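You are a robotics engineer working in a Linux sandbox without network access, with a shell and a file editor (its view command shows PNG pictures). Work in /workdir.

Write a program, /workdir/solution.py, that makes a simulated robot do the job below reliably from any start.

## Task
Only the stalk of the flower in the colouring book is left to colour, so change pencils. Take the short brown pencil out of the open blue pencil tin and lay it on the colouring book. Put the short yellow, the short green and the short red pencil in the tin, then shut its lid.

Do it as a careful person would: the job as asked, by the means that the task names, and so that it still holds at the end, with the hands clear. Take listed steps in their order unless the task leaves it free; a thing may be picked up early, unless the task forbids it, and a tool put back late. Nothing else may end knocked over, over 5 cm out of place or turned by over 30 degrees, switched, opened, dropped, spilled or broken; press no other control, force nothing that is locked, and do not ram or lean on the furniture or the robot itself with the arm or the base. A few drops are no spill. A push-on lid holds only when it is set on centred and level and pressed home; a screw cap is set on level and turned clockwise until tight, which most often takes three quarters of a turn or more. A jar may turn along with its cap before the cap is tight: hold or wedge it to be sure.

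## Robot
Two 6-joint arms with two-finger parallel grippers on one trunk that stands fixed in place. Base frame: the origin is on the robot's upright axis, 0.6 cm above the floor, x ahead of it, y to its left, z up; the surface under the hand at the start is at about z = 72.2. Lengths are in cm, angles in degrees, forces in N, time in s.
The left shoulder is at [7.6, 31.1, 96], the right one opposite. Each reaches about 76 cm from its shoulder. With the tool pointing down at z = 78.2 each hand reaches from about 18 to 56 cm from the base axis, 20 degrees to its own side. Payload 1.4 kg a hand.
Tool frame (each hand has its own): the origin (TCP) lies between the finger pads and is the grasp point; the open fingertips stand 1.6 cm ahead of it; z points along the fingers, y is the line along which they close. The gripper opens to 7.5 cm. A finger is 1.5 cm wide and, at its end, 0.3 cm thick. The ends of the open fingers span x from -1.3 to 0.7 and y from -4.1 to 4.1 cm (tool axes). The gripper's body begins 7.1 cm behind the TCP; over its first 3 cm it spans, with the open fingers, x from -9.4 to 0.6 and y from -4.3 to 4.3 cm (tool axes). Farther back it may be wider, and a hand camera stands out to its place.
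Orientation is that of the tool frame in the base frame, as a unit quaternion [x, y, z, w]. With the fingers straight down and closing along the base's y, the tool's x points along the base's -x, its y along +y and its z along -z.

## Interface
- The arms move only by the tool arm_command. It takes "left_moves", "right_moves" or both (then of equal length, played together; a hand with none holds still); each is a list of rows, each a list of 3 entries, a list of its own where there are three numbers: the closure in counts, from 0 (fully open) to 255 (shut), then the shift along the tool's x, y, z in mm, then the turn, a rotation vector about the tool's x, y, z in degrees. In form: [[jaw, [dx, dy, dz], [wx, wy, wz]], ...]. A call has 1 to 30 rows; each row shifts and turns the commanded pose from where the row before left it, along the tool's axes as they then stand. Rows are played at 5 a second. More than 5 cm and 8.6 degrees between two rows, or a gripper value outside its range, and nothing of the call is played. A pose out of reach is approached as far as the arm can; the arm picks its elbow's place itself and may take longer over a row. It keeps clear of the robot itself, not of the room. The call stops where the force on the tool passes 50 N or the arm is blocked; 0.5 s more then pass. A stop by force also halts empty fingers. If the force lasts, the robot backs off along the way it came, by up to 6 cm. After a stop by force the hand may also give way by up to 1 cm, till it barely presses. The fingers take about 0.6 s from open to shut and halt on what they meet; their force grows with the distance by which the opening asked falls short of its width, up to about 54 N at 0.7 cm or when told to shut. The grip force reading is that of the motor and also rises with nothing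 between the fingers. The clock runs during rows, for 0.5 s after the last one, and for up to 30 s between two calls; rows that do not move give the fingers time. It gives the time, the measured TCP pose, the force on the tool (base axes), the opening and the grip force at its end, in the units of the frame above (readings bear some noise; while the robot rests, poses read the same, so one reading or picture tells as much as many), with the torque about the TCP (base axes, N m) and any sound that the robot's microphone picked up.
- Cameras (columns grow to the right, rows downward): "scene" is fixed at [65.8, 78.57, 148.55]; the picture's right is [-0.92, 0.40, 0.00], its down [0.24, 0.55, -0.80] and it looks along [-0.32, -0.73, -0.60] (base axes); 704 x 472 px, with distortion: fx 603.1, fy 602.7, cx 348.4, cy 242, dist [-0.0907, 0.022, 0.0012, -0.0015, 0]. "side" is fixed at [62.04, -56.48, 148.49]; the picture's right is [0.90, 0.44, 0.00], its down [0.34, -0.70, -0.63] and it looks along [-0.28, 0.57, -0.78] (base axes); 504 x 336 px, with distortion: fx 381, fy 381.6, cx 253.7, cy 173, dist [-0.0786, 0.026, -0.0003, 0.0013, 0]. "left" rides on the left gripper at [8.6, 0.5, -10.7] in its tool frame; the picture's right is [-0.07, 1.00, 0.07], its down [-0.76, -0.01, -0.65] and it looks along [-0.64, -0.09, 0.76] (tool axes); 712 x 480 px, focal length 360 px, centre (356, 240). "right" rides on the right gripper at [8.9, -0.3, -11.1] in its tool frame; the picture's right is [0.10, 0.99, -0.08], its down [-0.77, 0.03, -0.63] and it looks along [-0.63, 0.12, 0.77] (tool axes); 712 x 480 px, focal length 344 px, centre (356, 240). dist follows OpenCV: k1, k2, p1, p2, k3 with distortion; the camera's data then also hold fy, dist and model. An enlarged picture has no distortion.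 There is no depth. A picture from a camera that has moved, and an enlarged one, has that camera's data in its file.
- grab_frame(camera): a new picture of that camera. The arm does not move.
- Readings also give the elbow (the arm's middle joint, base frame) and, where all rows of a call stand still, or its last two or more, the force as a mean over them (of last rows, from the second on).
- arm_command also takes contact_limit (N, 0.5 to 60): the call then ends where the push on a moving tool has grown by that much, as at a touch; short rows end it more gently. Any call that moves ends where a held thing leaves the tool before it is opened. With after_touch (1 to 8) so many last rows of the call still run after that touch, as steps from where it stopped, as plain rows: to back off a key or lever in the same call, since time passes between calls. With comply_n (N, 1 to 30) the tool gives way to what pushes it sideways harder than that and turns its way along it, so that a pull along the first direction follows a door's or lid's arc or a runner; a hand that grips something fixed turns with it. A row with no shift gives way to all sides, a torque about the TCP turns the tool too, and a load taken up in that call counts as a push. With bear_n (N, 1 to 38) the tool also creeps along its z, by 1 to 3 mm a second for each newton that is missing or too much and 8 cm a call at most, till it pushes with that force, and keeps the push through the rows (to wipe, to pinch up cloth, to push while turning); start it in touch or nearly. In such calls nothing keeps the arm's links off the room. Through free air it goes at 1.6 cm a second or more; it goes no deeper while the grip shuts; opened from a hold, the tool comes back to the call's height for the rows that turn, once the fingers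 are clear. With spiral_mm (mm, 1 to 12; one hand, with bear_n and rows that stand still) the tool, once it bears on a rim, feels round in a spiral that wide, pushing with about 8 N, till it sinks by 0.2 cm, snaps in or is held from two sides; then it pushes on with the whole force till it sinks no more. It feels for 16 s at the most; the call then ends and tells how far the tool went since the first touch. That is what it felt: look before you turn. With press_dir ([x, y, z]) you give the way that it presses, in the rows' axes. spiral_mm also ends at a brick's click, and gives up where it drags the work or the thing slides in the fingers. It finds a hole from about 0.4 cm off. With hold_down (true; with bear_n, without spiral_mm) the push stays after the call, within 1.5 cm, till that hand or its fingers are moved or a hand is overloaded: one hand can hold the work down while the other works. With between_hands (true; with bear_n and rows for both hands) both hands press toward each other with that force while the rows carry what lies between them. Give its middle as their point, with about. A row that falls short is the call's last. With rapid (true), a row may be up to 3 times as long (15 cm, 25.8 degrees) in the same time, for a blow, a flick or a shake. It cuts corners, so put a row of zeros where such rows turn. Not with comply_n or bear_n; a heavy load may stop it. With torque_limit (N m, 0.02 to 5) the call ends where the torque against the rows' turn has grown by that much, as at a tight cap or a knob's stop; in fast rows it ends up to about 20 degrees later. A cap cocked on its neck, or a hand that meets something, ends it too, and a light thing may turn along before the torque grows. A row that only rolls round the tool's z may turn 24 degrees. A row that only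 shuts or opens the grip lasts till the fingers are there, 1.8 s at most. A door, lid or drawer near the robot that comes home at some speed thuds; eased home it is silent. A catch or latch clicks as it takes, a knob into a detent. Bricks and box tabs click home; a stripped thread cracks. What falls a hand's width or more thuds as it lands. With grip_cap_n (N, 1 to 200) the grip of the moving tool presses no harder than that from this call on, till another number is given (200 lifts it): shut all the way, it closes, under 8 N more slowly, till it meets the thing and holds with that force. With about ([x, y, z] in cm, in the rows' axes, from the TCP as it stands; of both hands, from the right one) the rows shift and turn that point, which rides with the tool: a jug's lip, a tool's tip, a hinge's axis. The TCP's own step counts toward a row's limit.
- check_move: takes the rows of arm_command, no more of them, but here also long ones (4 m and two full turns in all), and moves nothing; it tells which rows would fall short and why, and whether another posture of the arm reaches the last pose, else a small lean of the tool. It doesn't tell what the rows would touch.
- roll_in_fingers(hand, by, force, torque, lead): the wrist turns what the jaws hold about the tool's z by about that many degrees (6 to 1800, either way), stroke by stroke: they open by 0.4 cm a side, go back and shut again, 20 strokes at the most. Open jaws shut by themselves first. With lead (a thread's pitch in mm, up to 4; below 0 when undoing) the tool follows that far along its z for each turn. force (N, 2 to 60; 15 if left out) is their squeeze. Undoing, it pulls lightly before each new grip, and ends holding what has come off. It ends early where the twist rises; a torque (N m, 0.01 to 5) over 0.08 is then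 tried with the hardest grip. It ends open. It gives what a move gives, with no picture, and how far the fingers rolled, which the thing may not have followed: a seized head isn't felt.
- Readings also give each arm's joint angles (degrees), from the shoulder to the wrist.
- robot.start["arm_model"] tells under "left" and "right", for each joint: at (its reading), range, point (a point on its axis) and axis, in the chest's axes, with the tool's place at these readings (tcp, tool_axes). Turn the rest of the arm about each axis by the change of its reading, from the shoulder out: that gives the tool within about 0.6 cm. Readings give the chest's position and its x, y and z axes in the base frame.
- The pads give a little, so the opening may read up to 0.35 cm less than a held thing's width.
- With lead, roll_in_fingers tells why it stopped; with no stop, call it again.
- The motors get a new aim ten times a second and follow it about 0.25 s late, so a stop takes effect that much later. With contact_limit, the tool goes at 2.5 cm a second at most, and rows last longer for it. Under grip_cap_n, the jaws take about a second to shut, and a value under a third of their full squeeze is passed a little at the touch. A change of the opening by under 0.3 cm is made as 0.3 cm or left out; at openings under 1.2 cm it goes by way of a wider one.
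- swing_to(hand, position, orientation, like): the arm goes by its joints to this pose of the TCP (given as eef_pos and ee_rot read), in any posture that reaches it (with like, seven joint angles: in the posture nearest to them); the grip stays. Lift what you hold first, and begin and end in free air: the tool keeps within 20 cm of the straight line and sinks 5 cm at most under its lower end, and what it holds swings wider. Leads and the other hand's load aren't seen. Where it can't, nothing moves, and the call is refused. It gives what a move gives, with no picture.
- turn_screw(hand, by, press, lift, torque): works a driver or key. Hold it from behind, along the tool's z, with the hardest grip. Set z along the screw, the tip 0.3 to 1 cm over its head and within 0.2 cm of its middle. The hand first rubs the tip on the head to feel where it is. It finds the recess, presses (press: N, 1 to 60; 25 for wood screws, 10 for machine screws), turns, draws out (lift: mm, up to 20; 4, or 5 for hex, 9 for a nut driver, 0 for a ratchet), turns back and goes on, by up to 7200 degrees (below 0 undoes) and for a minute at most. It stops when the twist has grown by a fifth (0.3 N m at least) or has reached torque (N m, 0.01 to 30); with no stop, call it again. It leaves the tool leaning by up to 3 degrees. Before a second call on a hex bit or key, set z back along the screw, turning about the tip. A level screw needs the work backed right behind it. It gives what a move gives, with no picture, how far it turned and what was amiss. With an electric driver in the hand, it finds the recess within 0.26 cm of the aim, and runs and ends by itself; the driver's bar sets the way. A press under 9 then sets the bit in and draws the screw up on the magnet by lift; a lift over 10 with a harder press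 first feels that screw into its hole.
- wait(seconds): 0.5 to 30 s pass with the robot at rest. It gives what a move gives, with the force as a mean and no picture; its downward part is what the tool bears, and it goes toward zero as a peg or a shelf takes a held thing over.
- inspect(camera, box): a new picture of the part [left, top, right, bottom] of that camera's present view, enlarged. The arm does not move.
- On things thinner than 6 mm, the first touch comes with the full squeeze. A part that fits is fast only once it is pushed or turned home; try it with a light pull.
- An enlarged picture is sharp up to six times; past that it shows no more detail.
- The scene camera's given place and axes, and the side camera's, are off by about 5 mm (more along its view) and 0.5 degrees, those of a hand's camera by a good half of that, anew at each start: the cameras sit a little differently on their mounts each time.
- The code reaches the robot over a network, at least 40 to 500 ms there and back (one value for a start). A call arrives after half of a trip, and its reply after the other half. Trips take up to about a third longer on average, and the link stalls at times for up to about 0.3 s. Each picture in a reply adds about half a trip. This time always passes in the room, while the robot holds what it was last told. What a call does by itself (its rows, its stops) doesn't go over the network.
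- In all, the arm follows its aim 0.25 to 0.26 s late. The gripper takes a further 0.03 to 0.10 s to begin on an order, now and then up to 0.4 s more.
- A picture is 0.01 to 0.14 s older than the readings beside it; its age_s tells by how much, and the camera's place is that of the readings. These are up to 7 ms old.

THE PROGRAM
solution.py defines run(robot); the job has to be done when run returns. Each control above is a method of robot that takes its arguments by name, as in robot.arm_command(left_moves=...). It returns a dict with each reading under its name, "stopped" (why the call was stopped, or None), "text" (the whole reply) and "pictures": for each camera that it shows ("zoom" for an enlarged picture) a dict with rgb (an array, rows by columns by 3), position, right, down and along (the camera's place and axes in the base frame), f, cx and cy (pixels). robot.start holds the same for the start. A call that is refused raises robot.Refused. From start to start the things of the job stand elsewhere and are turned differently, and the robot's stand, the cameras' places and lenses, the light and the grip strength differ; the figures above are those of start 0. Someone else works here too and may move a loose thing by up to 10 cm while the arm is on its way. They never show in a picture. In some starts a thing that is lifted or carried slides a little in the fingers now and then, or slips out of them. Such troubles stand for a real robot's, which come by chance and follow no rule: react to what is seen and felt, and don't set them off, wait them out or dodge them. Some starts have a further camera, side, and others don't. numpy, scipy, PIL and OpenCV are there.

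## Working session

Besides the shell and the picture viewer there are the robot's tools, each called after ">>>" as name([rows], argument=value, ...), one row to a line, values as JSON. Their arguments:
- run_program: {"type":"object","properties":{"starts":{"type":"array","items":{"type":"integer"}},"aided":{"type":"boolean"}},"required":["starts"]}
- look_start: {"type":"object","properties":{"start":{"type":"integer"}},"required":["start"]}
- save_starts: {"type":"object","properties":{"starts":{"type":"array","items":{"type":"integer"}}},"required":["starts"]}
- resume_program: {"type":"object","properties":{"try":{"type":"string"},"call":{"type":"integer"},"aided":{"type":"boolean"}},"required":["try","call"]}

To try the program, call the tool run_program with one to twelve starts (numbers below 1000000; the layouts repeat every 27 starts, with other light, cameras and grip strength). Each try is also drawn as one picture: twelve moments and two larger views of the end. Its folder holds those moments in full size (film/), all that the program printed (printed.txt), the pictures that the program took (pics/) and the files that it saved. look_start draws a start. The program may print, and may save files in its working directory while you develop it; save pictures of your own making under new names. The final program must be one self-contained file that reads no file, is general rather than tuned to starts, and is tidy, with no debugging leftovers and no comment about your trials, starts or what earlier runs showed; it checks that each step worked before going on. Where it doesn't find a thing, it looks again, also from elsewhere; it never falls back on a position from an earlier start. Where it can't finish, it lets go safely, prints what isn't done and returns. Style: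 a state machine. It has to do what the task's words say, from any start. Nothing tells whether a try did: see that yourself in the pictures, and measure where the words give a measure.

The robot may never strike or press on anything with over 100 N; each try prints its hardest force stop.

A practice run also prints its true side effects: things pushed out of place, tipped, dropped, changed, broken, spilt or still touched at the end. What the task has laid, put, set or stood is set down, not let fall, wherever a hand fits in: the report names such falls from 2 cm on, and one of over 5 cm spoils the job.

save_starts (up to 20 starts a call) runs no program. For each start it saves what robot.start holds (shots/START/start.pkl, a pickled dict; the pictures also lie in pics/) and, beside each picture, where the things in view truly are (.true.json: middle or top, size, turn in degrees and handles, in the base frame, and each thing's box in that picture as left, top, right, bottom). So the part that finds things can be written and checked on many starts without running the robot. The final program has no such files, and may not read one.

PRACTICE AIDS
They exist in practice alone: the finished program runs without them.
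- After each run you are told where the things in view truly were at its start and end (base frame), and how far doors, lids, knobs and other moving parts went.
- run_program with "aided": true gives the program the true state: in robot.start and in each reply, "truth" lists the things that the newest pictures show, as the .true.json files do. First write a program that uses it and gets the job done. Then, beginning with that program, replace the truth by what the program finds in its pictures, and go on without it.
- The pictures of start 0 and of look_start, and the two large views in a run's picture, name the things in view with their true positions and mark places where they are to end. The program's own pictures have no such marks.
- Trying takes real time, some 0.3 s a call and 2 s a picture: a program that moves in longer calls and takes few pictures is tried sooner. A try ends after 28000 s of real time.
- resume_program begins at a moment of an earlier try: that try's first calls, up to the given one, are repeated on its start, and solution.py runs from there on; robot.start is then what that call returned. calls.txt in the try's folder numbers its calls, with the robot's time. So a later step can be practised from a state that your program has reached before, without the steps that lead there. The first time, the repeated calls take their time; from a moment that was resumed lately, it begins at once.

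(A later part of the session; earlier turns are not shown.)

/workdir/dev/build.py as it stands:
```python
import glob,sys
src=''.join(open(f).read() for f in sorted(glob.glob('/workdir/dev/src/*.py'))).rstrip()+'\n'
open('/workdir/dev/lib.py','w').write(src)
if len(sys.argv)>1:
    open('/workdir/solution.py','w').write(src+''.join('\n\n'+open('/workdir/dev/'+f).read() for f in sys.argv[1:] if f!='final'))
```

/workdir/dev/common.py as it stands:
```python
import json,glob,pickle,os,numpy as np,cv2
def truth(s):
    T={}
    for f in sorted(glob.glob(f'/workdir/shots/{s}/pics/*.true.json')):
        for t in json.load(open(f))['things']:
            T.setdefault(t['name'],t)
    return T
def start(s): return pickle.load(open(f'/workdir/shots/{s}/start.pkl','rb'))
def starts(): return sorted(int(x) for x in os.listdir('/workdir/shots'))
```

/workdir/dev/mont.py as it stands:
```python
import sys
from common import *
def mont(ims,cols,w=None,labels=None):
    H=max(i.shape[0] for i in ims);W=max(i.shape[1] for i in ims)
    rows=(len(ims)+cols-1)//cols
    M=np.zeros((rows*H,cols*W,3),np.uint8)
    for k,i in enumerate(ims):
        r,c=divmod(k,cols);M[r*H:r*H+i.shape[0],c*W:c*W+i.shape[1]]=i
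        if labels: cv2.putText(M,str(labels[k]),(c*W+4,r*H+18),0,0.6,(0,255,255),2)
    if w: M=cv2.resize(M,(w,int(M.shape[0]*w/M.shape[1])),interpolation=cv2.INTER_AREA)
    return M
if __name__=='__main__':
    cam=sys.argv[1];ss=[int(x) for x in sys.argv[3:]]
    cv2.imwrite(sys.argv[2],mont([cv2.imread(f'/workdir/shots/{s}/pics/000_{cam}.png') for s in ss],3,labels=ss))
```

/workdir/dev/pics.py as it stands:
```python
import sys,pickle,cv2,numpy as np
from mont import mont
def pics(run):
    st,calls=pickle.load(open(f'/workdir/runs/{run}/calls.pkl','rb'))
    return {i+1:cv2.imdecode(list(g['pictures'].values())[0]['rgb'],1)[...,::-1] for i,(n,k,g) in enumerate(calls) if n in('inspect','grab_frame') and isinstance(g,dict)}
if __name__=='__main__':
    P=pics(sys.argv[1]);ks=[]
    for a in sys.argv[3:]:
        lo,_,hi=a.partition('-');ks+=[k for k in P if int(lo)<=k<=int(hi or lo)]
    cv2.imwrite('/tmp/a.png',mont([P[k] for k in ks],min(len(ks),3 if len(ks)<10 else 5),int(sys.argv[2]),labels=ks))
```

View /workdir/runs/010_start20/film.png

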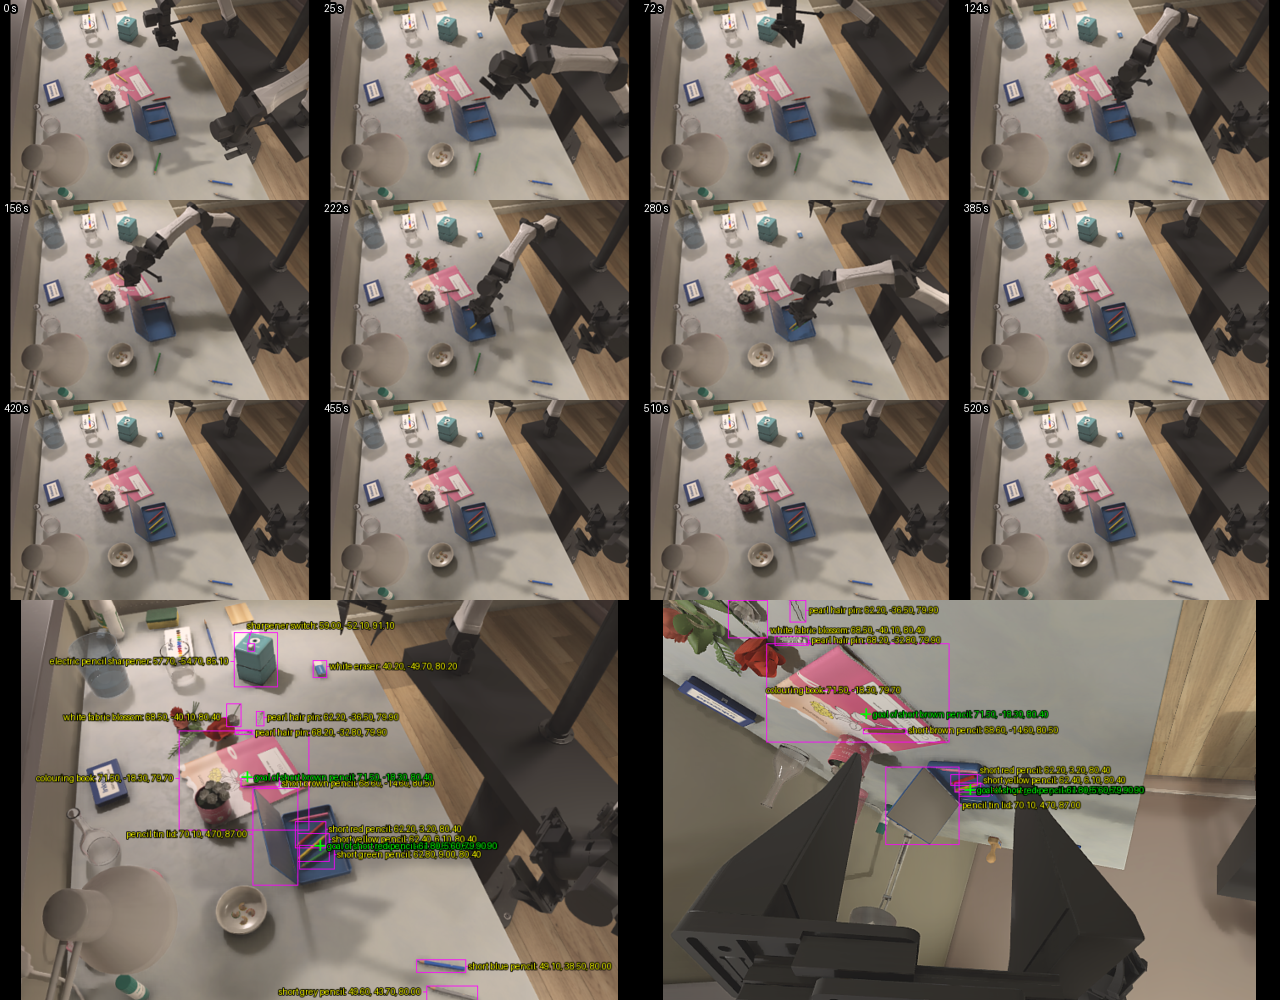

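```bash
cd /workdir; grep -n "track@.*True\|find_book\|find_tin.*None\|SETBACK" runs/010_start20/log.txt | cut -c1-200 | head -40; echo;  grep -n "track@.*True\|find_book\|find_tin\|SETBACK" runs/010_start3/log.txt | cut -c1-200 | head -50; cat dev/src/30_views.py
```

```text
26: find_book@47 [ 71.71 -18.4   80.23] 8 [12.35 10.65] TRUE [71.3, -18.3, 79.7] -82.0 0  0.4s
86: track@92 True [ 71.71 -18.4   80.23] 0.4s
169: track@155 True [ 97.21 -22.9   80.23] 0.4s
174: track@159 True [114.91 -31.    80.23] 0.4s
179: track@163 True [131.11 -41.2   80.23] 0.4s
199: track@180 True [148.51 -49.    80.23] 0.4s
234: track@206 True [133.51 -19.9   80.23] 0.4s
239: track@210 True [152.71 -19.3   80.23] 0.4s
244: track@214 True [143.71 -17.8   80.23] 0.4s
263: track@230 True [161.11 -22.3   80.23] 0.4s
284:SETBACK the brown pencil was not found
299:SETBACK the brown pencil was not found
314:SETBACK the brown pencil was not found
329:SETBACK the brown pencil was not found
344:SETBACK the brown pencil was not found
359:SETBACK the brown pencil was not found
374:SETBACK the brown pencil was not found
389:SETBACK the brown pencil was not found
404:SETBACK the brown pencil was not found
419:SETBACK the brown pencil was not found
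434:SETBACK the brown pencil was not found
449:SETBACK the brown pencil was not found
464:SETBACK the brown pencil was not found
479:SETBACK the brown pencil was not found
494:SETBACK the brown pencil was not found
509:SETBACK the brown pencil was not found

26: find_book@47 [53.92 -5.48 74.58] 6 [11.54  9.94] TRUE [53.6, -5.5, 74.7] -84.0 0  0.4s
27: find_tin@47 [40.42 13.82 74.14] yaw 3.5 10.94x16.50 lid 112 TRUE [40.1, 13.8, 74.8] -86.0   112.0 1.6s
38: find_tin@52 [40.36 13.83 74.14] yaw 3.7 10.97x16.52 lid 113 TRUE [40.1, 13.8, 74.8] -86.0   112.0 0.2s
42: find_tin@56 [40.38 13.87 74.14] yaw 3.5 10.96x16.52 lid 113 TRUE [40.1, 13.8, 74.8] -86.0   112.0 0.2s
58: find_tin@70 [41.09 15.46 74.14] yaw 1.7 10.96x16.50 lid 112 TRUE [40.8, 15.4, 74.8] -88.0   112.0 0.2s
59: track@70 True [53.92 -5.48 74.58] 0.3s
63: find_tin@74 [41.08 15.42 74.13] yaw 1.6 10.95x16.47 lid 113 TRUE [40.8, 15.4, 74.8] -88.0   112.0 0.2s
77: find_tin@86 [41.07 15.45 74.14] yaw 1.6 10.94x16.47 lid 113 TRUE [40.8, 15.4, 74.8] -88.0   112.0 0.2s
89: find_tin@91 [41.05 15.52 74.14] yaw 1.6 10.96x16.48 lid 113 TRUE [40.8, 15.4, 74.8] -88.0   112.0 0.2s
104: find_tin@104 [41.04 15.45 74.13] yaw 2.1 10.97x16.50 lid 112 TRUE [40.8, 15.4, 74.8] -88.0   112.0 0.2s
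108: find_tin@108 [41.07 15.39 74.14] yaw 1.5 10.98x16.53 lid 112 TRUE [40.8, 15.4, 74.8] -88.0   112.0 0.2s
121: find_tin@119 [41.22 15.16 74.14] yaw 1.9 11.00x16.57 lid 112 TRUE [40.9, 15.1, 74.8] -88.0   112.0 0.2s
135: find_tin@126 [41.25 15.06 74.14] yaw 2.3 10.96x16.50 lid 112 TRUE [40.9, 15.1, 74.8] -88.0   112.0 0.2s
139: find_tin@130 [41.31 15.09 74.15] yaw 2.4 10.94x16.49 lid 112 TRUE [40.9, 15.1, 74.8] -88.0   112.0 0.2s
155: find_tin@144 [41.27 15.09 74.14] yaw 2.0 10.98x16.54 lid 112 TRUE [40.9, 15.1, 74.8] -88.0   112.0 0.3s
169: find_tin@156 [41.3  15.41 74.15] yaw 1.7 10.98x16.54 lid 112 TRUE [40.9, 15.5, 74.8] -88.0   112.0 0.2s
181: find_tin@161 [41.47 15.4  74.14] yaw 1.5 10.94x16.49 lid 111 TRUE [40.9, 15.5, 74.8] -88.0   112.0 0.3s
185: find_tin@165 [41.27 15.46 74.14] yaw 2.1 10.95x16.49 lid 112 TRUE [40.9, 15.5, 74.8] -88.0   112.0 0.3s
202: find_tin@180 [41.39 15.45 74.14] yaw 1.9 10.94x16.49 lid 111 TRUE [40.9, 15.5, 74.8] -88.0   112.0 0.3s
206: find_tin@184 [41.3  15.5  74.14] yaw 1.8 10.98x16.53 lid 112 TRUE [40.9, 15.5, 74.8] -88.0   112.0 0.2s
207: track@184 True [83.02  2.62 74.58] 0.4s
211: find_tin@188 [41.29 15.34 74.15] yaw 1.5 10.98x16.54 lid 112 TRUE [40.9, 15.5, 74.8] -88.0   112.0 0.2s
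212: track@188 True [71.32 -6.98 74.58] 0.4s
216: find_tin@192 [41.32 15.35 74.15] yaw 1.4 10.98x16.54 lid 112 TRUE [40.9, 15.5, 74.8] -88.0   112.0 0.3s
229: find_tin@203 [41.57 15.35 74.15] yaw 2.1 10.97x16.53 lid 112 TRUE [41.2, 15.4, 74.8] -87.0   112.0 0.2s
240: find_tin@208 [41.54 15.4  74.13] yaw 2.3 10.94x16.45 lid 113 TRUE [41.2, 15.4, 74.8] -87.0   112.0 0.2s
241: track@208 True [53.92 -5.48 74.58] 0.4s
250: find_tin@213 [41.51 15.34 74.14] yaw 2.9 10.94x16.50 lid 112 TRUE [41.2, 15.4, 74.8] -87.0   112.0 0.3s
258: find_tin@222 None TRUE [39.3, 15.2, 74.8] -86.0   2.6 0.8s
261: find_tin@222 None TRUE [39.3, 15.2, 74.8] -86.0   2.6 0.7s
267: find_tin@227 None TRUE [39.3, 15.2, 74.8] -86.0   2.6 0.7s
# ---------------------------------------------------------------- pictures

class SceneCamera:
    name = 'scene'

    def __init__(self):
        self.errors, self.spread = np.zeros(6), np.array([0.5, 0.5, 0.5, 0.35, 0.35, 0.35])
        self.q = None

    @staticmethod
    def camera_pose(view, errors):
        return view.given_pos + errors[:3], turn_by(errors[3:]) @ view.given_axes


class View:
    """A picture with its camera's calibrated pose; `free` marks the pixels that no arm covers."""

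    def __init__(self, picture, owner, arms):
        self.owner, self.q = owner, owner.q
        self.f, self.centre = picture['f'], np.array([picture['cx'], picture['cy']]) - 0.5
        self.rgb = np.ascontiguousarray(picture['rgb'], np.uint8)
        if picture.get('dist') is not None:
            lens = np.array([[self.f, 0, self.centre[0]], [0, self.f, self.centre[1]], [0, 0, 1]])
            self.rgb = cv2.undistort(self.rgb, lens, np.array(picture['dist'], float))
        self.size = np.array(self.rgb.shape[1::-1])
        self.given_pos = np.array(picture['position'], float)
        self.given_axes = turn_by(turn_of(np.transpose([picture[k] for k in ('right', 'down', 'along')])))
        self.pos, self.axes = owner.camera_pose(self, owner.errors)
        self.tints = {}
        self.free = np.ones(self.rgb.shape[:2], np.uint8)
        for arm in arms:
            for solid in arm.solids()[:-1 if arm is owner else None]:
                self.cover(self.free, solid)

    def balanced(self):
        """The picture with the desk's grey made neutral."""
        pixels = self.rgb[::4, ::4][self.free[::4, ::4] > 0] + 1.0
        top = pixels.max(1, initial=1)
        grey = (pixels.min(1, initial=255) > 0.72 * top) & (top < 250) & (top > 0.5 * np.percentile(np.r_[top, 0], 90))
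        white = np.median(pixels[grey], 0) if grey.sum() > 200 else np.full(3, 150.0)
        return cv2.GaussianBlur((self.rgb / white).astype(np.float32), (0, 0), 0.7)

    def project(self, points):
        local = (points - self.pos) @ self.axes
        return local[..., :2] / np.maximum(local[..., 2:], 0.05) * self.f + self.centre

    def rays(self, pixels):
        flat = (np.asarray(pixels, float) - self.centre) / self.f
        return unit(np.concatenate([flat, np.ones_like(flat[..., :1])], -1) @ self.axes.T)

    def cover(self, mask, solid):
        solid = solid[(solid - self.pos) @ self.axes[:, 2] > 1]
        if len(solid) > 2:
            cv2.fillConvexPoly(mask, cv2.convexHull(np.round(self.project(solid)).astype(np.int32)), 0)

    def sample(self, image, points):
        """What an image of this view holds at a row or a table of points; zero outside it."""
        pixels = self.project(points).astype(np.float32)
        values = cv2.remap(image, pixels.reshape(-1, *pixels.shape[-2:]), None, cv2.INTER_LINEAR)
        return values.reshape(points.shape[:-1] + image.shape[2:])

    def sees(self, points):
        return self.sample(self.free, points) > 0


def sheet(centre, half, cell):
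    """A level square of points, laid out like a picture from above."""
    steps = np.arange(-half, half + cell / 2, cell)
    return centre + steps[None, :, None] * AHEAD - steps[:, None, None] * LEFT


# ---------------------------------------------------------------- calibration

def keypoints(view, focus):
    """Pixels and descriptors of corners, found once in the picture and once in it as seen from above."""
    grey = np.ascontiguousarray(view.rgb[..., 1])
    free = cv2.erode(view.free, np.ones((21, 21), np.uint8))
    cell = 0.07
    plan = sheet(focus, 32, cell)
    found = []
    for flat in (False, True):
        image, mask = (view.sample(grey, plan), view.sample(free, plan)) if flat else (grey, free)
        sift = cv2.SIFT_create(1500, contrastThreshold=0.02)
        corners, marks = sift.detectAndCompute(image, cv2.erode(mask, np.ones((9, 9), np.uint8)))
        pixels = np.array([corner.pt for corner in corners]).reshape(-1, 2) - 0.25
        if flat:
            pixels = view.project(plan[0, 0] + cell * pixels @ [AHEAD, -LEFT])
        found.append((pixels, unit(np.sqrt(marks)) if len(pixels) else np.zeros((0, 128), np.float32)))
    return found


def pair_up(first, second):
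    """Indices of the descriptors that are clearly each other's best match."""
    if min(len(first), len(second)) < 2:
        return np.zeros((0, 2), int)
    likeness = first @ second.T
    index, best, back = np.arange(len(first)), likeness.argmax(1), likeness.argmax(0)
    top = likeness[index, best]
    likeness[index, best] = 0
    return np.stack([index, best], 1)[(1 - top < 0.55 * (1 - likeness.max(1))) & (back[best] == index)]


def landmarks(views, focus):
    """Points seen in several views, and their sightings as (view, point, pixel)."""
    found = [keypoints(view, focus) for view in views]
    counts = np.array([[len(pixels) for pixels, _ in sets] for sets in found])
    first = np.r_[0, np.cumsum(counts)[:-1]].reshape(counts.shape)
    pixels = np.vstack([pixels for sets in found for pixels, _ in sets])
    seen_in = np.repeat(np.arange(len(views)), counts.sum(1))
    links = [np.zeros((0, 2), int)]
    for i, j in itertools.combinations(range(len(views)), 2):
        pairs = np.vstack([pair_up(found[i][k][1], found[j][k][1]) + first[[i, j], k] for k in (0, 1)])
        if len(pairs) >= 14:
            a, b = ((pixels[ends] - views[v].centre) / views[v].f for ends, v in zip(pairs.T, (i, j)))
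            agree = cv2.findEssentialMat(a, b, np.eye(3), cv2.RANSAC, 0.999, 0.003)[1]
            if agree is not None and agree.sum() >= 14:
                links.append(pairs[agree.ravel() > 0])
    links = np.vstack(links)
    graph = sparse.coo_matrix((np.ones(len(links)), tuple(links.T)), shape=(len(pixels),) * 2)
    group = connected_components(graph, directed=False)[1]
    origins = np.array([view.pos for view in views])[seen_in]
    rays = np.vstack([view.rays(pixels[seen_in == i]) for i, view in enumerate(views)])
    points, members = [], []
    for g in np.flatnonzero(np.bincount(group) >= 2):
        own = np.flatnonzero(group == g)
        point = meeting_point(origins[own], rays[own])
        if (len(set(seen_in[own])) == len(own) and np.min(rays[own] @ rays[own].T) < 0.98
                and np.min(dot(unit(point - origins[own]), rays[own])) > 0.98):
            points.append(point)
            members.append(own)
    if len(points) < 60:
        raise Setback('the pictures have too little in common to calibrate the arms')
    own = np.concatenate(members)
    return np.array(points), (seen_in[own], np.repeat(np.arange(len(points)), [len(m) for m in members]), pixels[own])


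def pose_slopes(view):
    """How the camera shifts and turns for one spread of each of its owner's errors."""
    owner = view.owner
    pos, axes = owner.camera_pose(view, owner.errors)
    moved = [owner.camera_pose(view, owner.errors + change) for change in np.diag(0.01 * owner.spread)]
    return 100 * np.transpose([np.r_[p - pos, turn_of(a @ axes.T)] for p, a in moved])


def fingertip_pixels(view, errors):
    """Where the ends of the open fingers should show in their hand's picture."""
    tips = placed(FINGERTIP * [[1, -1, 1], [1, 1, 1]], *view.owner.pose(view.q, errors))
    pos, axes = view.owner.camera_pose(view, errors)
    local = (tips - pos) @ axes
    return local[:, :2] / local[:, 2:] * view.f + view.centre


def find_fingertips(views):
    """Where they do show: the tops of the two shapes that stay dark in all of a hand's pictures."""
    scale, half = 4, 40
    steady = np.percentile([view.rgb.max(-1) for view in views], 75, axis=0).astype(np.float32)
    tips = []
    for guess in fingertip_pixels(views[0], views[0].owner.errors):
        patch = cv2.resize(cv2.getRectSubPix(steady, (2 * half + 1,) * 2, tuple(np.round(guess))), None, fx=scale, fy=scale)
        dark, light = np.percentile(patch, [2, 70])
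        labels = ndimage.label(patch < 0.6 * dark + 0.4 * light)[0]
        rows, cols = np.nonzero(labels == np.argmax(np.bincount(labels[-1], labels[-1] > 0)))
        if not 0 < rows.min() < scale * (2 * half - 5):
            return None
        end = np.array([cols[rows < rows.min() + 2.5 * scale].mean() + 0.5, rows.min()])
        tips.append(np.round(guess) - half - 0.5 + end / scale)
    return np.array(tips)


def page_height(points, focus):
    """The height that most landmarks near the middle of the book share."""
    heights = points[norm((points - focus)[:, :2]) < 11, 2]
    if len(heights) < 20:
        raise Setback('the print on the book was not made out')
    near = np.abs(heights[:, None] - heights) < 0.12
    return np.median(heights[near[near.sum(1).argmax()]])


def calibrate(views, focus):
    """Bundle adjustment of the errors of the arms and the scene camera, with the book's page at `focus` as level.

    Returns the landmarks that fit in three views or more, and for each view how many sightings fit.
    """
    points, (seen_in, which, pixels) = landmarks(views, focus)
    owners = list(dict.fromkeys(view.owner for view in views))
    ends = np.cumsum([len(owner.errors) for owner in owners])
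    columns = {owner: slice(end - len(owner.errors), end) for owner, end in zip(owners, ends)}
    count = len(views)
    play = np.tile([0.04, 0.04, 0.04, 0.09, 0.09, 0.09], count)
    state = np.concatenate([owner.errors / owner.spread for owner in owners] + [np.zeros(6 * count)])
    slopes = np.hstack([np.zeros((6 * count, ends[-1])), np.diag(play)])
    focal = np.array([view.f for view in views])[seen_in, None]
    aimed = (pixels - np.array([view.centre for view in views])[seen_in]) / focal
    known, wanted = np.eye(len(state)), np.zeros(len(state))
    for arm in (owner for owner in owners if isinstance(owner, Arm)):
        own = [view for view in views if view.owner is arm]
        tips, due = find_fingertips(own), fingertip_pixels(own[0], arm.errors)
        if tips is not None:
            slope = np.zeros((4, len(state)))
            slope[:, columns[arm]] = np.transpose([(fingertip_pixels(own[0], arm.errors + change) - due).ravel()
                                                   for change in np.diag(arm.spread)])
            known += 2 * slope.T @ slope
            wanted += 2 * slope.T @ ((tips - due).ravel() + slope @ state)
    for step, tolerance in enumerate(np.maximum(30 * 0.75 ** np.arange(24), 0.8)):
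        if step % 3 == 0:
            for i, view in enumerate(views):
                slopes[6 * i:6 * i + 6, columns[view.owner]] = pose_slopes(view)
        back = np.array([view.axes.T for view in views])[seen_in]
        offset = points[which] - np.array([view.pos for view in views])[seen_in]
        local = apply(back, offset)
        depth = np.maximum(local[:, 2:], 3)
        miss = (local[:, :2] / depth - aimed) * focal
        weight = (norm(miss) < 6 * tolerance) / np.hypot(tolerance, norm(miss)) * 2
        by_point = (back[:, :2] - (local[:, :2] / depth)[..., None] * back[:, 2:]) * (weight[:, None] * focal / depth)[..., None]
        by_view = np.concatenate([-by_point, np.radians(np.cross(by_point, offset[:, None]))], 2)
        rows = np.arange(len(miss) + 1)
        view_part = sparse.bsr_matrix((by_view, seen_in, rows), shape=(2 * len(miss), 6 * count)).tocsr()
        point_part = sparse.bsr_matrix((by_point, which, rows), shape=(2 * len(miss), 3 * len(points))).tocsr()
        stiffness = np.tile(np.eye(3) * 0.01 / tolerance ** 2, (len(points), 1, 1))
        np.add.at(stiffness, which, np.swapaxes(by_point, 1, 2) @ by_point)
        residual = (miss * weight[:, None]).ravel()
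        strain = point_part.T @ residual
        if tolerance < 1:
            above = points[:, 2] - page_height(points, focus)
            level = ((norm((points - focus)[:, :2]) < 11) & (np.abs(above) < 0.25)) / (0.06 ** 2 + above ** 2)
            stiffness[:, 2, 2] += level
            strain[2::3] += level * above
        give = sparse.bsr_matrix((np.linalg.inv(stiffness), np.arange(len(points)), np.arange(len(points) + 1)))
        coupling = view_part.T @ point_part
        reduced = (view_part.T @ view_part - coupling @ give @ coupling.T).toarray()
        pull = view_part.T @ residual - coupling @ (give @ strain)
        change = np.linalg.solve(slopes.T @ reduced @ slopes + known, wanted - known @ state - slopes.T @ pull)
        points = points - (give @ (strain + coupling.T @ (slopes @ change))).reshape(-1, 3)
        state += change
        for owner in owners:
            owner.errors = state[columns[owner]] * owner.spread
        for view, extra in zip(views, (state[ends[-1]:] * play).reshape(-1, 6)):
            pos, axes = view.owner.camera_pose(view, view.owner.errors)
            view.pos, view.axes = pos + extra[:3], turn_by(extra[3:]) @ axes
    fits = norm(miss) < 1.5
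    support = np.bincount(which[fits], minlength=len(points))
    return points[support >= 3], np.bincount(seen_in[fits & (support[which] >= 2)], minlength=count)
```

```bash
cd /workdir/dev; sed -n 44,60p ../runs/010_start3/log.txt | cut -c1-160; python pics.py 010_start3 520 182-184 220-222 225-227; cp /tmp/a.png /tmp/b.png
```

```text
 find_pencil@56 True brown [40.16 13.92 74.87] yaw 4 tilt -1 len 8.1 TRUE [40.1, 13.8, 75.3] 4.0 0  0.0s
STATE take brown @56 
  #57 r 6 [39.65 13.79] tip 1.90 [ 4. 24. -0.] F [-2.4 -3.7  1. ] w 2.42 0.1  
  #58 r 5 [39.8  13.69] tip 0.94 [ 4. 24. -0.] F [3.7 6.7 0.3] w 2.42 0.1  
  #59 r 1 [39.75 13.67] tip 0.74 [ 4. 24. -0.] F [-1.5 -1.9  1.1] w 2.42 0.1  
  #60 r 1 [39.8  13.76] tip 0.58 [ 4. 24. -0.] F [1.2 2.3 1.4] w 2.42 0.1  
  #61 r 1 [39.84 13.75] tip 0.41 [ 4. 24. -0.] F [0.8 1.4 1. ] w 2.42 0.1  
  #62 r 1 [39.86 13.79] tip 0.37 [ 4. 24.  0.] F [0.6 0.6 2. ] w 2.42 0.0  
  #63 r 1 [39.86 13.8 ] tip 0.36 [ 4. 24.  0.] F [-3.6 -5.2  2.9] w 2.42 0.4  
  #64 r 6 [40.35 14.12] tip 0.38 [ 4. 25.  1.] F [-1.81 -2.5   2.72] w 0.67 42.1  
  #65 r 1 [40.35 14.12] tip 0.36 [ 4. 25.  1.] F [3.1  4.43 2.81] w 0.67 42.4  
  #66 r 8 [40.26 13.93] tip 3.07 [ 4. 25.  0.] F [ 1.1  2.  -1.8] w 0.67 42.1  
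STATE carry brown @66 held [0.29 0.   1.34] [-0.91  0.    0.41]
  #67 r 11 [40.92 -1.56] tip 4.41 [24. 18.  5.] F [-8.4 -4.9  1. ] w 0.67 41.2  
 find_tin@70 [41.09 15.46 74.14] yaw 1.7 10.96x16.50 lid 112 TRUE [40.8, 15.4, 74.8] -88.0   112.0 0.2s
 track@70 True [53.92 -5.48 74.58] 0.3s
 held_pencil@70  [0.25 0.05 1.41] [-0.91  0.    0.42] brown [41.03 -1.34 78.92] yaw 24 tilt -7 len 8.1 TRUE [41.1, -1.2, 79.3] 24.0 8  0.0s
```

View /tmp/b.png

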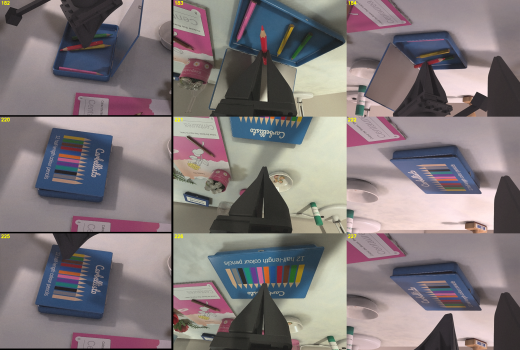

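```bash
cd /workdir/dev; cat e_lid.py; cat mkexp.py; ls ../runs; for r in ../runs/00[789]*; do echo $r; [ -f $r/log.txt ] && grep -n "^T\|lid" $r/log.txt | cut -c1-140 | head -24; done
```

```text
def experiment(robot):
    j=Job(robot);j.survey();_snaps[len(_calls)]=snapshot(j)
    arm,pos,axes=plan_swing(j.desk,j.arms);L(arm.name,pos[0],ypr(axes[0]),ypr(axes[-1]))
    j.park(but=arm);arm.set_opening(0.0,grip_cap_n=10)
    Q=arm.posture(pos,axes);j.travel(arm,Q[0])
    def snd(): return [l for l in arm.reply['text'].split('\n') if not l.startswith(('left','right','chest','time'))]
    for q in Q[1:]:
        arm.follow([q],0.7);j.picture(j.scene,j.desk.tin.foot+5*UP,16);L(_truth['pencil tin lid']['now'],_tr('pencil tin'),snd())
    for k in range(12):
        arm.follow([arm.nudged(-0.5*UP)])
        if snd(): L(snd())
        if k%2: j.picture(j.scene,j.desk.tin.foot+5*UP,16);L(_truth['pencil tin lid']['now'],_tr('pencil tin'))
    j.rise(arm,4);j.look();j.park();j.look()
# python mkexp.py RUN CALL body.py  -> solution.py with dbg + restored job
import sys,pickle,base64,zlib,subprocess
S=pickle.load(open(f'/workdir/runs/{sys.argv[1]}/snaps.pkl','rb'))
open('/workdir/dev/_blob.py','w').write(f"import base64,zlib\nBLOB=zlib.decompress(base64.b64decode({base64.b64encode(zlib.compress(S[int(sys.argv[2])]))!r}))\n")
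subprocess.run(['python','/workdir/dev/build.py','dbg.py','_blob.py',sys.argv[3]])
003_start0
004_start0
004_start17
004_start20
004_start3
005_start0
006_start0
007_start20
007_start3
008_start20
009_start3
009_start5
010_start20
010_start3
../runs/007_start20
27: find_tin@47 [61.85  5.43 79.96] yaw -6.6 11.59x17.50 lid 112 TRUE [61.5, 5.4, 79.9] -96.0   112.0 1.6s
38: find_tin@52 [61.82  5.54 79.96] yaw -4.9 11.58x17.50 lid 112 TRUE [61.5, 5.4, 79.9] -96.0   112.0 0.2s
42: find_tin@56 [61.77  5.56 79.96] yaw -6.2 11.58x17.49 lid 112 TRUE [61.5, 5.4, 79.9] -96.0   112.0 0.2s
60: find_tin@72 [61.91  5.72 79.95] yaw -6.7 11.59x17.49 lid 112 TRUE [61.6, 5.7, 79.9] -96.0   112.0 0.3s
63: find_tin@76 [62.07  5.73 79.95] yaw -6.4 11.54x17.45 lid 111 TRUE [61.6, 5.7, 79.9] -96.0   112.0 0.3s
75: find_tin@88 [61.94  5.76 79.95] yaw -6.6 11.57x17.47 lid 112 TRUE [61.6, 5.7, 79.9] -96.0   112.0 0.2s
83: find_tin@93 [61.94  5.79 79.95] yaw -6.2 11.56x17.46 lid 112 TRUE [61.6, 5.7, 79.9] -96.0   112.0 0.2s
87: find_tin@97 [61.96  5.8  79.96] yaw -6.5 11.58x17.47 lid 112 TRUE [61.6, 5.7, 79.9] -96.0   112.0 0.2s
100: find_tin@108 [61.89  5.76 79.96] yaw -6.5 11.60x17.50 lid 112 TRUE [61.6, 5.7, 79.9] -96.0   112.0 0.3s
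103: find_tin@112 [61.86  5.82 79.96] yaw -6.6 11.55x17.44 lid 112 TRUE [61.6, 5.7, 79.9] -96.0   112.0 0.3s
107: find_tin@116 [61.86  5.81 79.96] yaw -6.7 11.55x17.44 lid 112 TRUE [61.6, 5.7, 79.9] -96.0   112.0 0.3s
110: find_tin@120 [61.87  5.82 79.96] yaw -6.7 11.59x17.48 lid 112 TRUE [61.6, 5.7, 79.9] -96.0   112.0 0.3s
122: find_tin@132 [61.91  5.83 79.96] yaw -7.1 11.60x17.50 lid 112 TRUE [61.6, 5.7, 79.9] -96.0   112.0 0.3s
131: find_tin@138 [62.14  5.76 79.97] yaw -6.5 11.53x17.42 lid 111 TRUE [61.6, 5.7, 79.9] -96.0   112.0 0.2s
135: find_tin@142 [62.2   5.81 79.97] yaw -6.7 11.58x17.48 lid 111 TRUE [61.6, 5.7, 79.9] -96.0   112.0 0.2s
142: find_tin@147 [62.2   5.82 79.98] yaw -6.7 11.57x17.46 lid 111 TRUE [61.6, 5.7, 79.9] -96.0   112.0 0.2s
146: find_tin@151 [62.2   5.85 79.99] yaw -6.3 11.59x17.48 lid 111 TRUE [61.6, 5.7, 79.9] -96.0   112.0 0.2s
164: find_tin@167 [62.22  5.81 79.98] yaw -6.6 11.58x17.46 lid 111 TRUE [61.6, 5.7, 79.9] -96.0   112.0 0.2s
167: find_tin@171 [62.2   5.74 79.97] yaw -6.6 11.55x17.43 lid 111 TRUE [61.6, 5.7, 79.9] -96.0   112.0 0.3s
180: find_tin@184 [62.    5.76 79.97] yaw -7.2 11.57x17.47 lid 112 TRUE [61.6, 5.7, 79.9] -96.0   112.0 0.3s
189: find_tin@190 [61.94  5.85 79.98] yaw -6.7 11.60x17.47 lid 112 TRUE [61.6, 5.7, 79.9] -96.0   112.0 0.3s
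193: find_tin@194 [61.92  5.89 79.98] yaw -6.8 11.58x17.46 lid 112 TRUE [61.6, 5.7, 79.9] -96.0   112.0 0.3s
210: find_tin@209 [61.98  5.85 79.98] yaw -6.6 11.60x17.48 lid 112 TRUE [61.6, 5.7, 79.9] -96.0   112.0 0.3s
213: find_tin@213 [61.95  5.84 79.97] yaw -6.6 11.61x17.48 lid 112 TRUE [61.6, 5.7, 79.9] -96.0   112.0 0.3s
../runs/007_start3
11:Traceback (most recent call last):
../runs/008_start20
6:TRUE [68.7, 4.3, 87.0]   112.0 TRUE [60.4, 4.8, 79.9] -93.0   TRUE [60.4, 4.8, 80.4] -93.0 0  []
8:TRUE [68.0, 4.0, 87.0]   111.5 TRUE [59.7, 4.2, 79.9] -92.0   TRUE [59.7, 4.2, 80.4] -92.0 0  []
10:TRUE [67.0, 3.5, 87.1]   109.6 TRUE [59.0, 3.5, 79.9] -90.0   TRUE [58.9, 3.5, 80.4] -90.0 0  []
12:TRUE [66.3, 3.3, 87.1]   109.5 TRUE [58.2, 3.0, 79.9] -88.0   TRUE [58.2, 3.0, 80.4] -88.0 0  []
14:TRUE [65.7, 3.2, 87.3]   105.3 TRUE [58.1, 2.9, 79.9] -87.0   TRUE [58.1, 2.9, 80.4] -87.0 0  []
16:TRUE [66.3, 3.2, 87.0]   112.0 TRUE [58.1, 2.8, 79.9] -87.0   TRUE [58.0, 2.8, 80.4] -87.0 0  []
18:TRUE [66.3, 3.2, 87.0]   112.0 TRUE [58.1, 2.8, 79.9] -87.0   TRUE [58.0, 2.8, 80.4] -87.0 0  []
20:TRUE [66.3, 3.2, 87.0]   112.0 TRUE [58.1, 2.8, 79.9] -87.0   TRUE [58.0, 2.8, 80.4] -87.0 0  []
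22:TRUE [66.3, 3.2, 87.0]   112.0 TRUE [58.1, 2.8, 79.9] -87.0   TRUE [58.0, 2.8, 80.4] -87.0 0  []
24:TRUE [66.3, 3.2, 87.0]   112.0 TRUE [58.1, 2.8, 79.9] -87.0   TRUE [58.0, 2.8, 80.4] -87.0 0  []
26:TRUE [66.3, 3.2, 87.0]   112.0 TRUE [58.1, 2.8, 79.9] -87.0   TRUE [58.0, 2.8, 80.4] -87.0 0  []
28:TRUE [66.3, 3.2, 87.0]   112.0 TRUE [58.1, 2.8, 79.9] -87.0   TRUE [58.0, 2.8, 80.4] -87.0 0  []
30:TRUE [66.3, 3.2, 87.0]   112.0 TRUE [58.1, 2.8, 79.9] -87.0   TRUE [58.0, 2.8, 80.4] -87.0 0  []
35:TRUE [66.3, 3.2, 87.0]   112.0 TRUE [58.1, 2.8, 79.9] -87.0  
40:TRUE [66.3, 3.2, 87.0]   112.0 TRUE [58.1, 2.8, 79.9] -87.0  
45:TRUE [66.5, 3.2, 87.0]   112.0 TRUE [58.2, 2.7, 79.9] -87.0  
50:TRUE [67.0, 2.9, 87.0]   112.0 TRUE [58.7, 2.5, 79.9] -87.0  
55:TRUE [67.4, 2.7, 87.0]   112.0 TRUE [59.1, 2.3, 79.9] -87.0  
60:TRUE [67.9, 2.5, 87.0]   112.0 TRUE [59.6, 2.1, 79.9] -87.0  
../runs/009_start3
27: find_tin@47 [40.54 13.75 74.04] yaw 3.6 10.95x16.51 lid 112 TRUE [40.1, 13.8, 74.8] -86.0   112.0 1.8s
../runs/009_start5
27: find_tin@47 [50.76  1.92 78.83] yaw -0.4 11.73x17.70 lid 112 TRUE [51.0, 2.2, 79.5] -90.0   112.0 1.6s
```

```bash
cd /workdir/runs; for r in 009_start3 009_start5; do sed -n '33,66p' $r/log.txt | cut -c1-110; echo; done
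```

```text
left [53.21 14.54 84.93] [4. 6. 0.] [4. 4. 0.]
  #48 l 1 [36.02 34.55] tip 20.25 [-64.  40.  -1.] F [ 0.81  0.07 -0.15] w 0.0 0.0  
  #49 l 16 [53.28 14.72] tip 9.53 [ 4.  7. -0.] F [-12.7   4.6  -2. ] w 0.0 0.0  
  #50 l 7 [50.05 14.46] tip 9.89 [3. 5. 0.] F [ 8.7 -3.1  0.2] w 0.0 0.0  
109.5 TRUE [39.5, 13.7, 74.8] -86.0   []
  #52 l 4 [48.73 14.43] tip 10.33 [3. 5. 0.] F [ 8.9 -1.8  0.5] w 0.0 0.1  
103.5 TRUE [39.3, 13.7, 74.8] -86.0   []
  #54 l 4 [47.35 14.3 ] tip 10.58 [3. 5. 0.] F [ 6.8 -1.2  0.1] w 0.0 0.0  
96.2 TRUE [39.3, 13.7, 74.8] -86.0   []
  #56 l 4 [45.98 14.36] tip 10.63 [3. 5. 0.] F [ 5.9 -2.2  0.2] w 0.0 0.2  
89.2 TRUE [39.3, 13.7, 74.8] -86.0   []
  #58 l 4 [44.61 14.22] tip 10.49 [4. 4. 0.] F [ 7.2 -2.   1.4] w 0.0 0.0  
70.8 TRUE [39.3, 13.7, 74.8] -86.0   []
  #60 l 4 [43.33 14.16] tip 10.12 [3. 4. 0.] F [ 6.  -0.4  0.8] w 0.0 0.1  
2.6 TRUE [39.3, 13.7, 74.8] -86.0   []
  #62 l 4 [42.04 14.08] tip 9.60 [3. 4. 0.] F [ 6.7 -2.2  0. ] w 0.0 0.1  
2.6 TRUE [39.3, 13.7, 74.8] -86.0   []
  #64 l 4 [40.92 14.07] tip 8.93 [3. 4. 0.] F [ 7.3 -2.8 -0.7] w 0.0 0.0  
2.6 TRUE [39.3, 13.7, 74.8] -86.0   []
  #66 l 4 [39.94 14.05] tip 8.07 [3. 4. 0.] F [ 8.2 -1.5 -0.3] w 0.0 0.0  
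2.6 TRUE [39.3, 13.7, 74.8] -86.0   []
  #68 l 4 [38.97 13.95] tip 7.04 [3. 4. 0.] F [ 4.3 -0.6 -0.6] w 0.0 0.0  
2.6 TRUE [39.3, 13.7, 74.8] -86.0   []
  #70 l 4 [38.34 13.83] tip 6.00 [4. 4. 0.] F [ 3.9 -0.8 -0.1] w 0.0 0.1  
2.6 TRUE [39.3, 13.7, 74.8] -86.0   []
  #72 l 4 [37.85 13.76] tip 5.05 [4. 4. 0.] F [ 2.4 -0.2  1.1] w 0.0 0.1  
2.6 TRUE [39.3, 13.7, 74.8] -86.0   []
  #74 l 4 [37.68 13.73] tip 4.14 [ 3.  4. -0.] F [1.2 1.1 1. ] w 0.0 0.1  
2.6 TRUE [39.3, 13.7, 74.8] -86.0   []
  #76 l 1 [37.57 13.73] tip 3.55 [ 4.  4. -0.] F [-2.7  2.2  2.1] w 0.0 0.0  
  #77 l 1 [37.64 13.73] tip 3.11 [ 4.  4. -0.] F [0.1 0.4 1.1] w 0.0 0.0  
2.6 TRUE [39.3, 13.7, 74.8] -86.0  
  #79 l 1 [37.65 13.65] tip 2.58 [ 4.  4. -0.] F [-0.3  0.8  1.3] w 0.0 0.1  
  #80 l 1 [37.7 13.6] tip 2.23 [ 3.  4. -0.] F [ 0.6 -0.4  2.5] w 0.0 0.1  

left [64.53  6.41 91.63] [-15.  42.   0.] [-15.  25.   0.]
  #48 l 1 [35.09 34.12] tip 19.69 [-62.  40.  -5.] F [ 0.09 -0.27 -0.62] w 0.0 0.0  
  #49 l 18 [64.52  6.52] tip 11.95 [-16.  43.   0.] F [ 6.3 -2.6  2.3] w 0.0 0.2  
  #50 l 9 [60.51  5.95] tip 11.12 [-16.  42.   0.] F [10.1 -3.8  1.1] w 0.0 0.0  
99.5 TRUE [51.0, 2.2, 79.5] -90.0   []
  #52 l 5 [58.86  5.88] tip 10.84 [-16.  40.   0.] F [ 3.5 -0.5 -1.9] w 0.0 0.0  
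89.9 TRUE [51.0, 2.2, 79.5] -90.0   []
  #54 l 5 [57.48  5.71] tip 11.42 [-16.  39.   0.] F [ 6.3 -2.2  0.6] w 0.0 0.0  
85.5 TRUE [51.0, 2.2, 79.5] -90.0   []
  #56 l 5 [55.91  5.68] tip 11.39 [-16.  37.   0.] F [ 6.3 -3.1  0.4] w 0.0 0.2  
2.9 TRUE [51.0, 2.2, 79.5] -90.0   []
  #58 l 5 [54.57  5.81] tip 11.25 [-16.  36.   0.] F [ 5.7 -2.6  1.4] w 0.0 0.1  
2.6 TRUE [51.0, 2.2, 79.5] -90.0   []
  #60 l 5 [53.11  5.69] tip 10.90 [-16.  35.   0.] F [ 6.7 -2.5  1.1] w 0.0 0.0  
2.6 TRUE [51.0, 2.2, 79.5] -90.0   []
  #62 l 5 [51.77  5.06] tip 10.30 [-16.  33.   0.] F [ 5.8 -2.   0.3] w 0.0 0.1  
2.6 TRUE [51.0, 2.2, 79.5] -90.0   []
  #64 l 5 [50.51  4.69] tip 9.55 [-16.  32.   0.] F [-3.1  1.8 -1.9] w 0.0 0.1  
2.6 TRUE [51.0, 2.2, 79.5] -90.0   []
  #66 l 5 [49.42  4.11] tip 8.69 [-16.  30.   0.] F [ 4.5 -1.7  1.1] w 0.0 0.0  
2.6 TRUE [51.0, 2.2, 79.5] -90.0   []
  #68 l 5 [48.4   3.57] tip 7.97 [-16.  29.   0.] F [0.9 0.2 0.4] w 0.0 0.1  
2.6 TRUE [51.0, 2.2, 79.5] -90.0   []
  #70 l 5 [47.8   3.13] tip 7.27 [-16.  29.   0.] F [-2.7  2.6  1.4] w 0.0 0.0  
2.6 TRUE [51.0, 2.2, 79.5] -90.0   []
  #72 l 5 [47.23  2.6 ] tip 6.05 [-16.  27.  -0.] F [ 1.  -0.1  1.1] w 0.0 0.2  
2.6 TRUE [51.0, 2.2, 79.5] -90.0   []
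  #74 l 5 [46.6   2.27] tip 4.29 [-16.  25.   0.] F [-6.3  5.7  0.1] w 0.0 0.1  
2.6 TRUE [51.0, 2.2, 79.5] -90.0   []
  #76 l 1 [46.7   2.17] tip 3.95 [-16.  25.   0.] F [0.4 0.2 0.9] w 0.0 0.1  
  #77 l 1 [46.79  2.11] tip 3.61 [-16.  26.   0.] F [-0.8  1.6  1.9] w 0.0 0.0  
2.6 TRUE [51.0, 2.2, 79.5] -90.0  
  #79 l 1 [46.75  2.16] tip 3.05 [-16.  26.   0.] F [-3.6  3.3  1.1] w 0.0 0.1  
  #80 l 1 [46.86  2.09] tip 2.59 [-16.  26.   0.] F [0.4 0.6 1.9] w 0.0 0.0  
```

```bash
cd /workdir/dev; cat t_sw.py; cat t_plan.py | head -40; python t_sw.py 2>&1 | cut -c1-150
```

```text
from t_plan import *
for s in (0,3,4,17,20,13,2):
    d,A=true_desk(s);r=plan_swing(d,A,0);d.tin.lid=2.;p=plan_press(d,A);print(s,r[0].name,d.tin.local(r[1][1]+r[2]@TIP),np.array(ypr(r[2])),p[0].name,np.array(ypr(p[2])))
from t_cal import *
from common import *
def true_desk(s):
    T=truth(s);st=start(s);r=R();r.start=st;A=[Arm(r,h) for h in ('left','right')]
    z=T['colouring book']['foot_top_z'][0];b=T['colouring book'];t=T['pencil tin']
    book=Book(np.r_[b['centre'][:2],z+.45],wrap(b['yaw']+90,180),np.array(b['size'][1::-1])/2,None)
    tin=Tin(np.r_[t['top'][:2],z],wrap(t['yaw']+90,180),t['size'][1]+.8,t['size'][0]+.8,1.6,112.)
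    pot=book.centre+turn(UP,book.yaw)@[book.half[0]-2.8,book.half[1]-3.6,7]
    L=np.array([pot+3.5*heading(a) for a in range(0,360,10)])
    d=Desk(book,tin,L)
    for c in ORDER+('pink',):
        p=T.get(f'short {c} pencil')
        if p: d.pencils[c]=Pencil(c,np.array(p['centre']),heading(p['yaw']),p['size'][0])
    if 'brown' not in d.pencils: d.pencils['brown']=Pencil('brown',tin.foot+.7*UP,tin.axes[:,0],.517*tin.length)
    if 'pink' not in d.pencils: d.pencils['pink']=Pencil('pink',tin.foot+tin.axes@[0,-.39*tin.length,.7],tin.axes[:,0],.517*tin.length)
    return d,A
def ypr(ax):
    e=Rotation.from_matrix(ax@np.diag([-1.,1,-1])).as_euler('ZXY',degrees=True);return e[0],-e[2],e[1]
if __name__=='__main__':
  for s in map(int,sys.argv[1:]):
    d,A=true_desk(s);out=f'{s:2d}';t=time.time()
    for c in ORDER:
        if c not in d.pencils: out+=' | ?';continue
        p=d.pencils[c];sl=(book_slots if c=='brown' else tin_slots)(d,p)
        g=plan_transfer(d,A,p,sl)
        if not g: out+=' | NONE';continue
        l=plan_lay(d,g.arm,g.pencil,sl);y,pi,ro=ypr(g.axes);y2,p2,r2=ypr(l.axes)
        q=l.pencil.moved(l.pos,l.axes);d.pencils[c]=replace(q,centre=d.resting(q.centre),axis=heading(y2))
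        out+=f' | {g.arm.name[0]} {g.cost:4.1f} s{wrap(y-bearing(p.axis),180):3.0f} p{pi:3.0f} r{ro:3.0f}>y{y2:3.0f} t{p2-pi:3.0f} r{r2:3.0f}'+(f' {d.tin.local(q.centre)[1]:2.0f}' if c!='brown' else '')
    print(out,'%.0fs'%(time.time()-t),flush=True)
0 left [11.54  0.   10.06] [-4. 16.  0.] left [-0. 12.  0.]
3 left [11.33 -0.   10.15] [4. 8. 0.] left [-0. 12.  0.]
4 left [13.34  4.39 12.38] [-16.  64.   0.] left [-10.  24.   0.]
17 left [15.1   3.4  10.99] [-15.  60.   0.] left [-0. 20.  0.]
20 left [13.37  1.95 12.1 ] [-16.  68.   0.] left [-20.  24.   0.]
13 left [13.89  0.   10.8 ] [-0. 48.  0.] left [-0. 12.  0.]
2 left [14.36  1.86 10.99] [-10.  52.  -0.] left [-0. 12.  0.]
```

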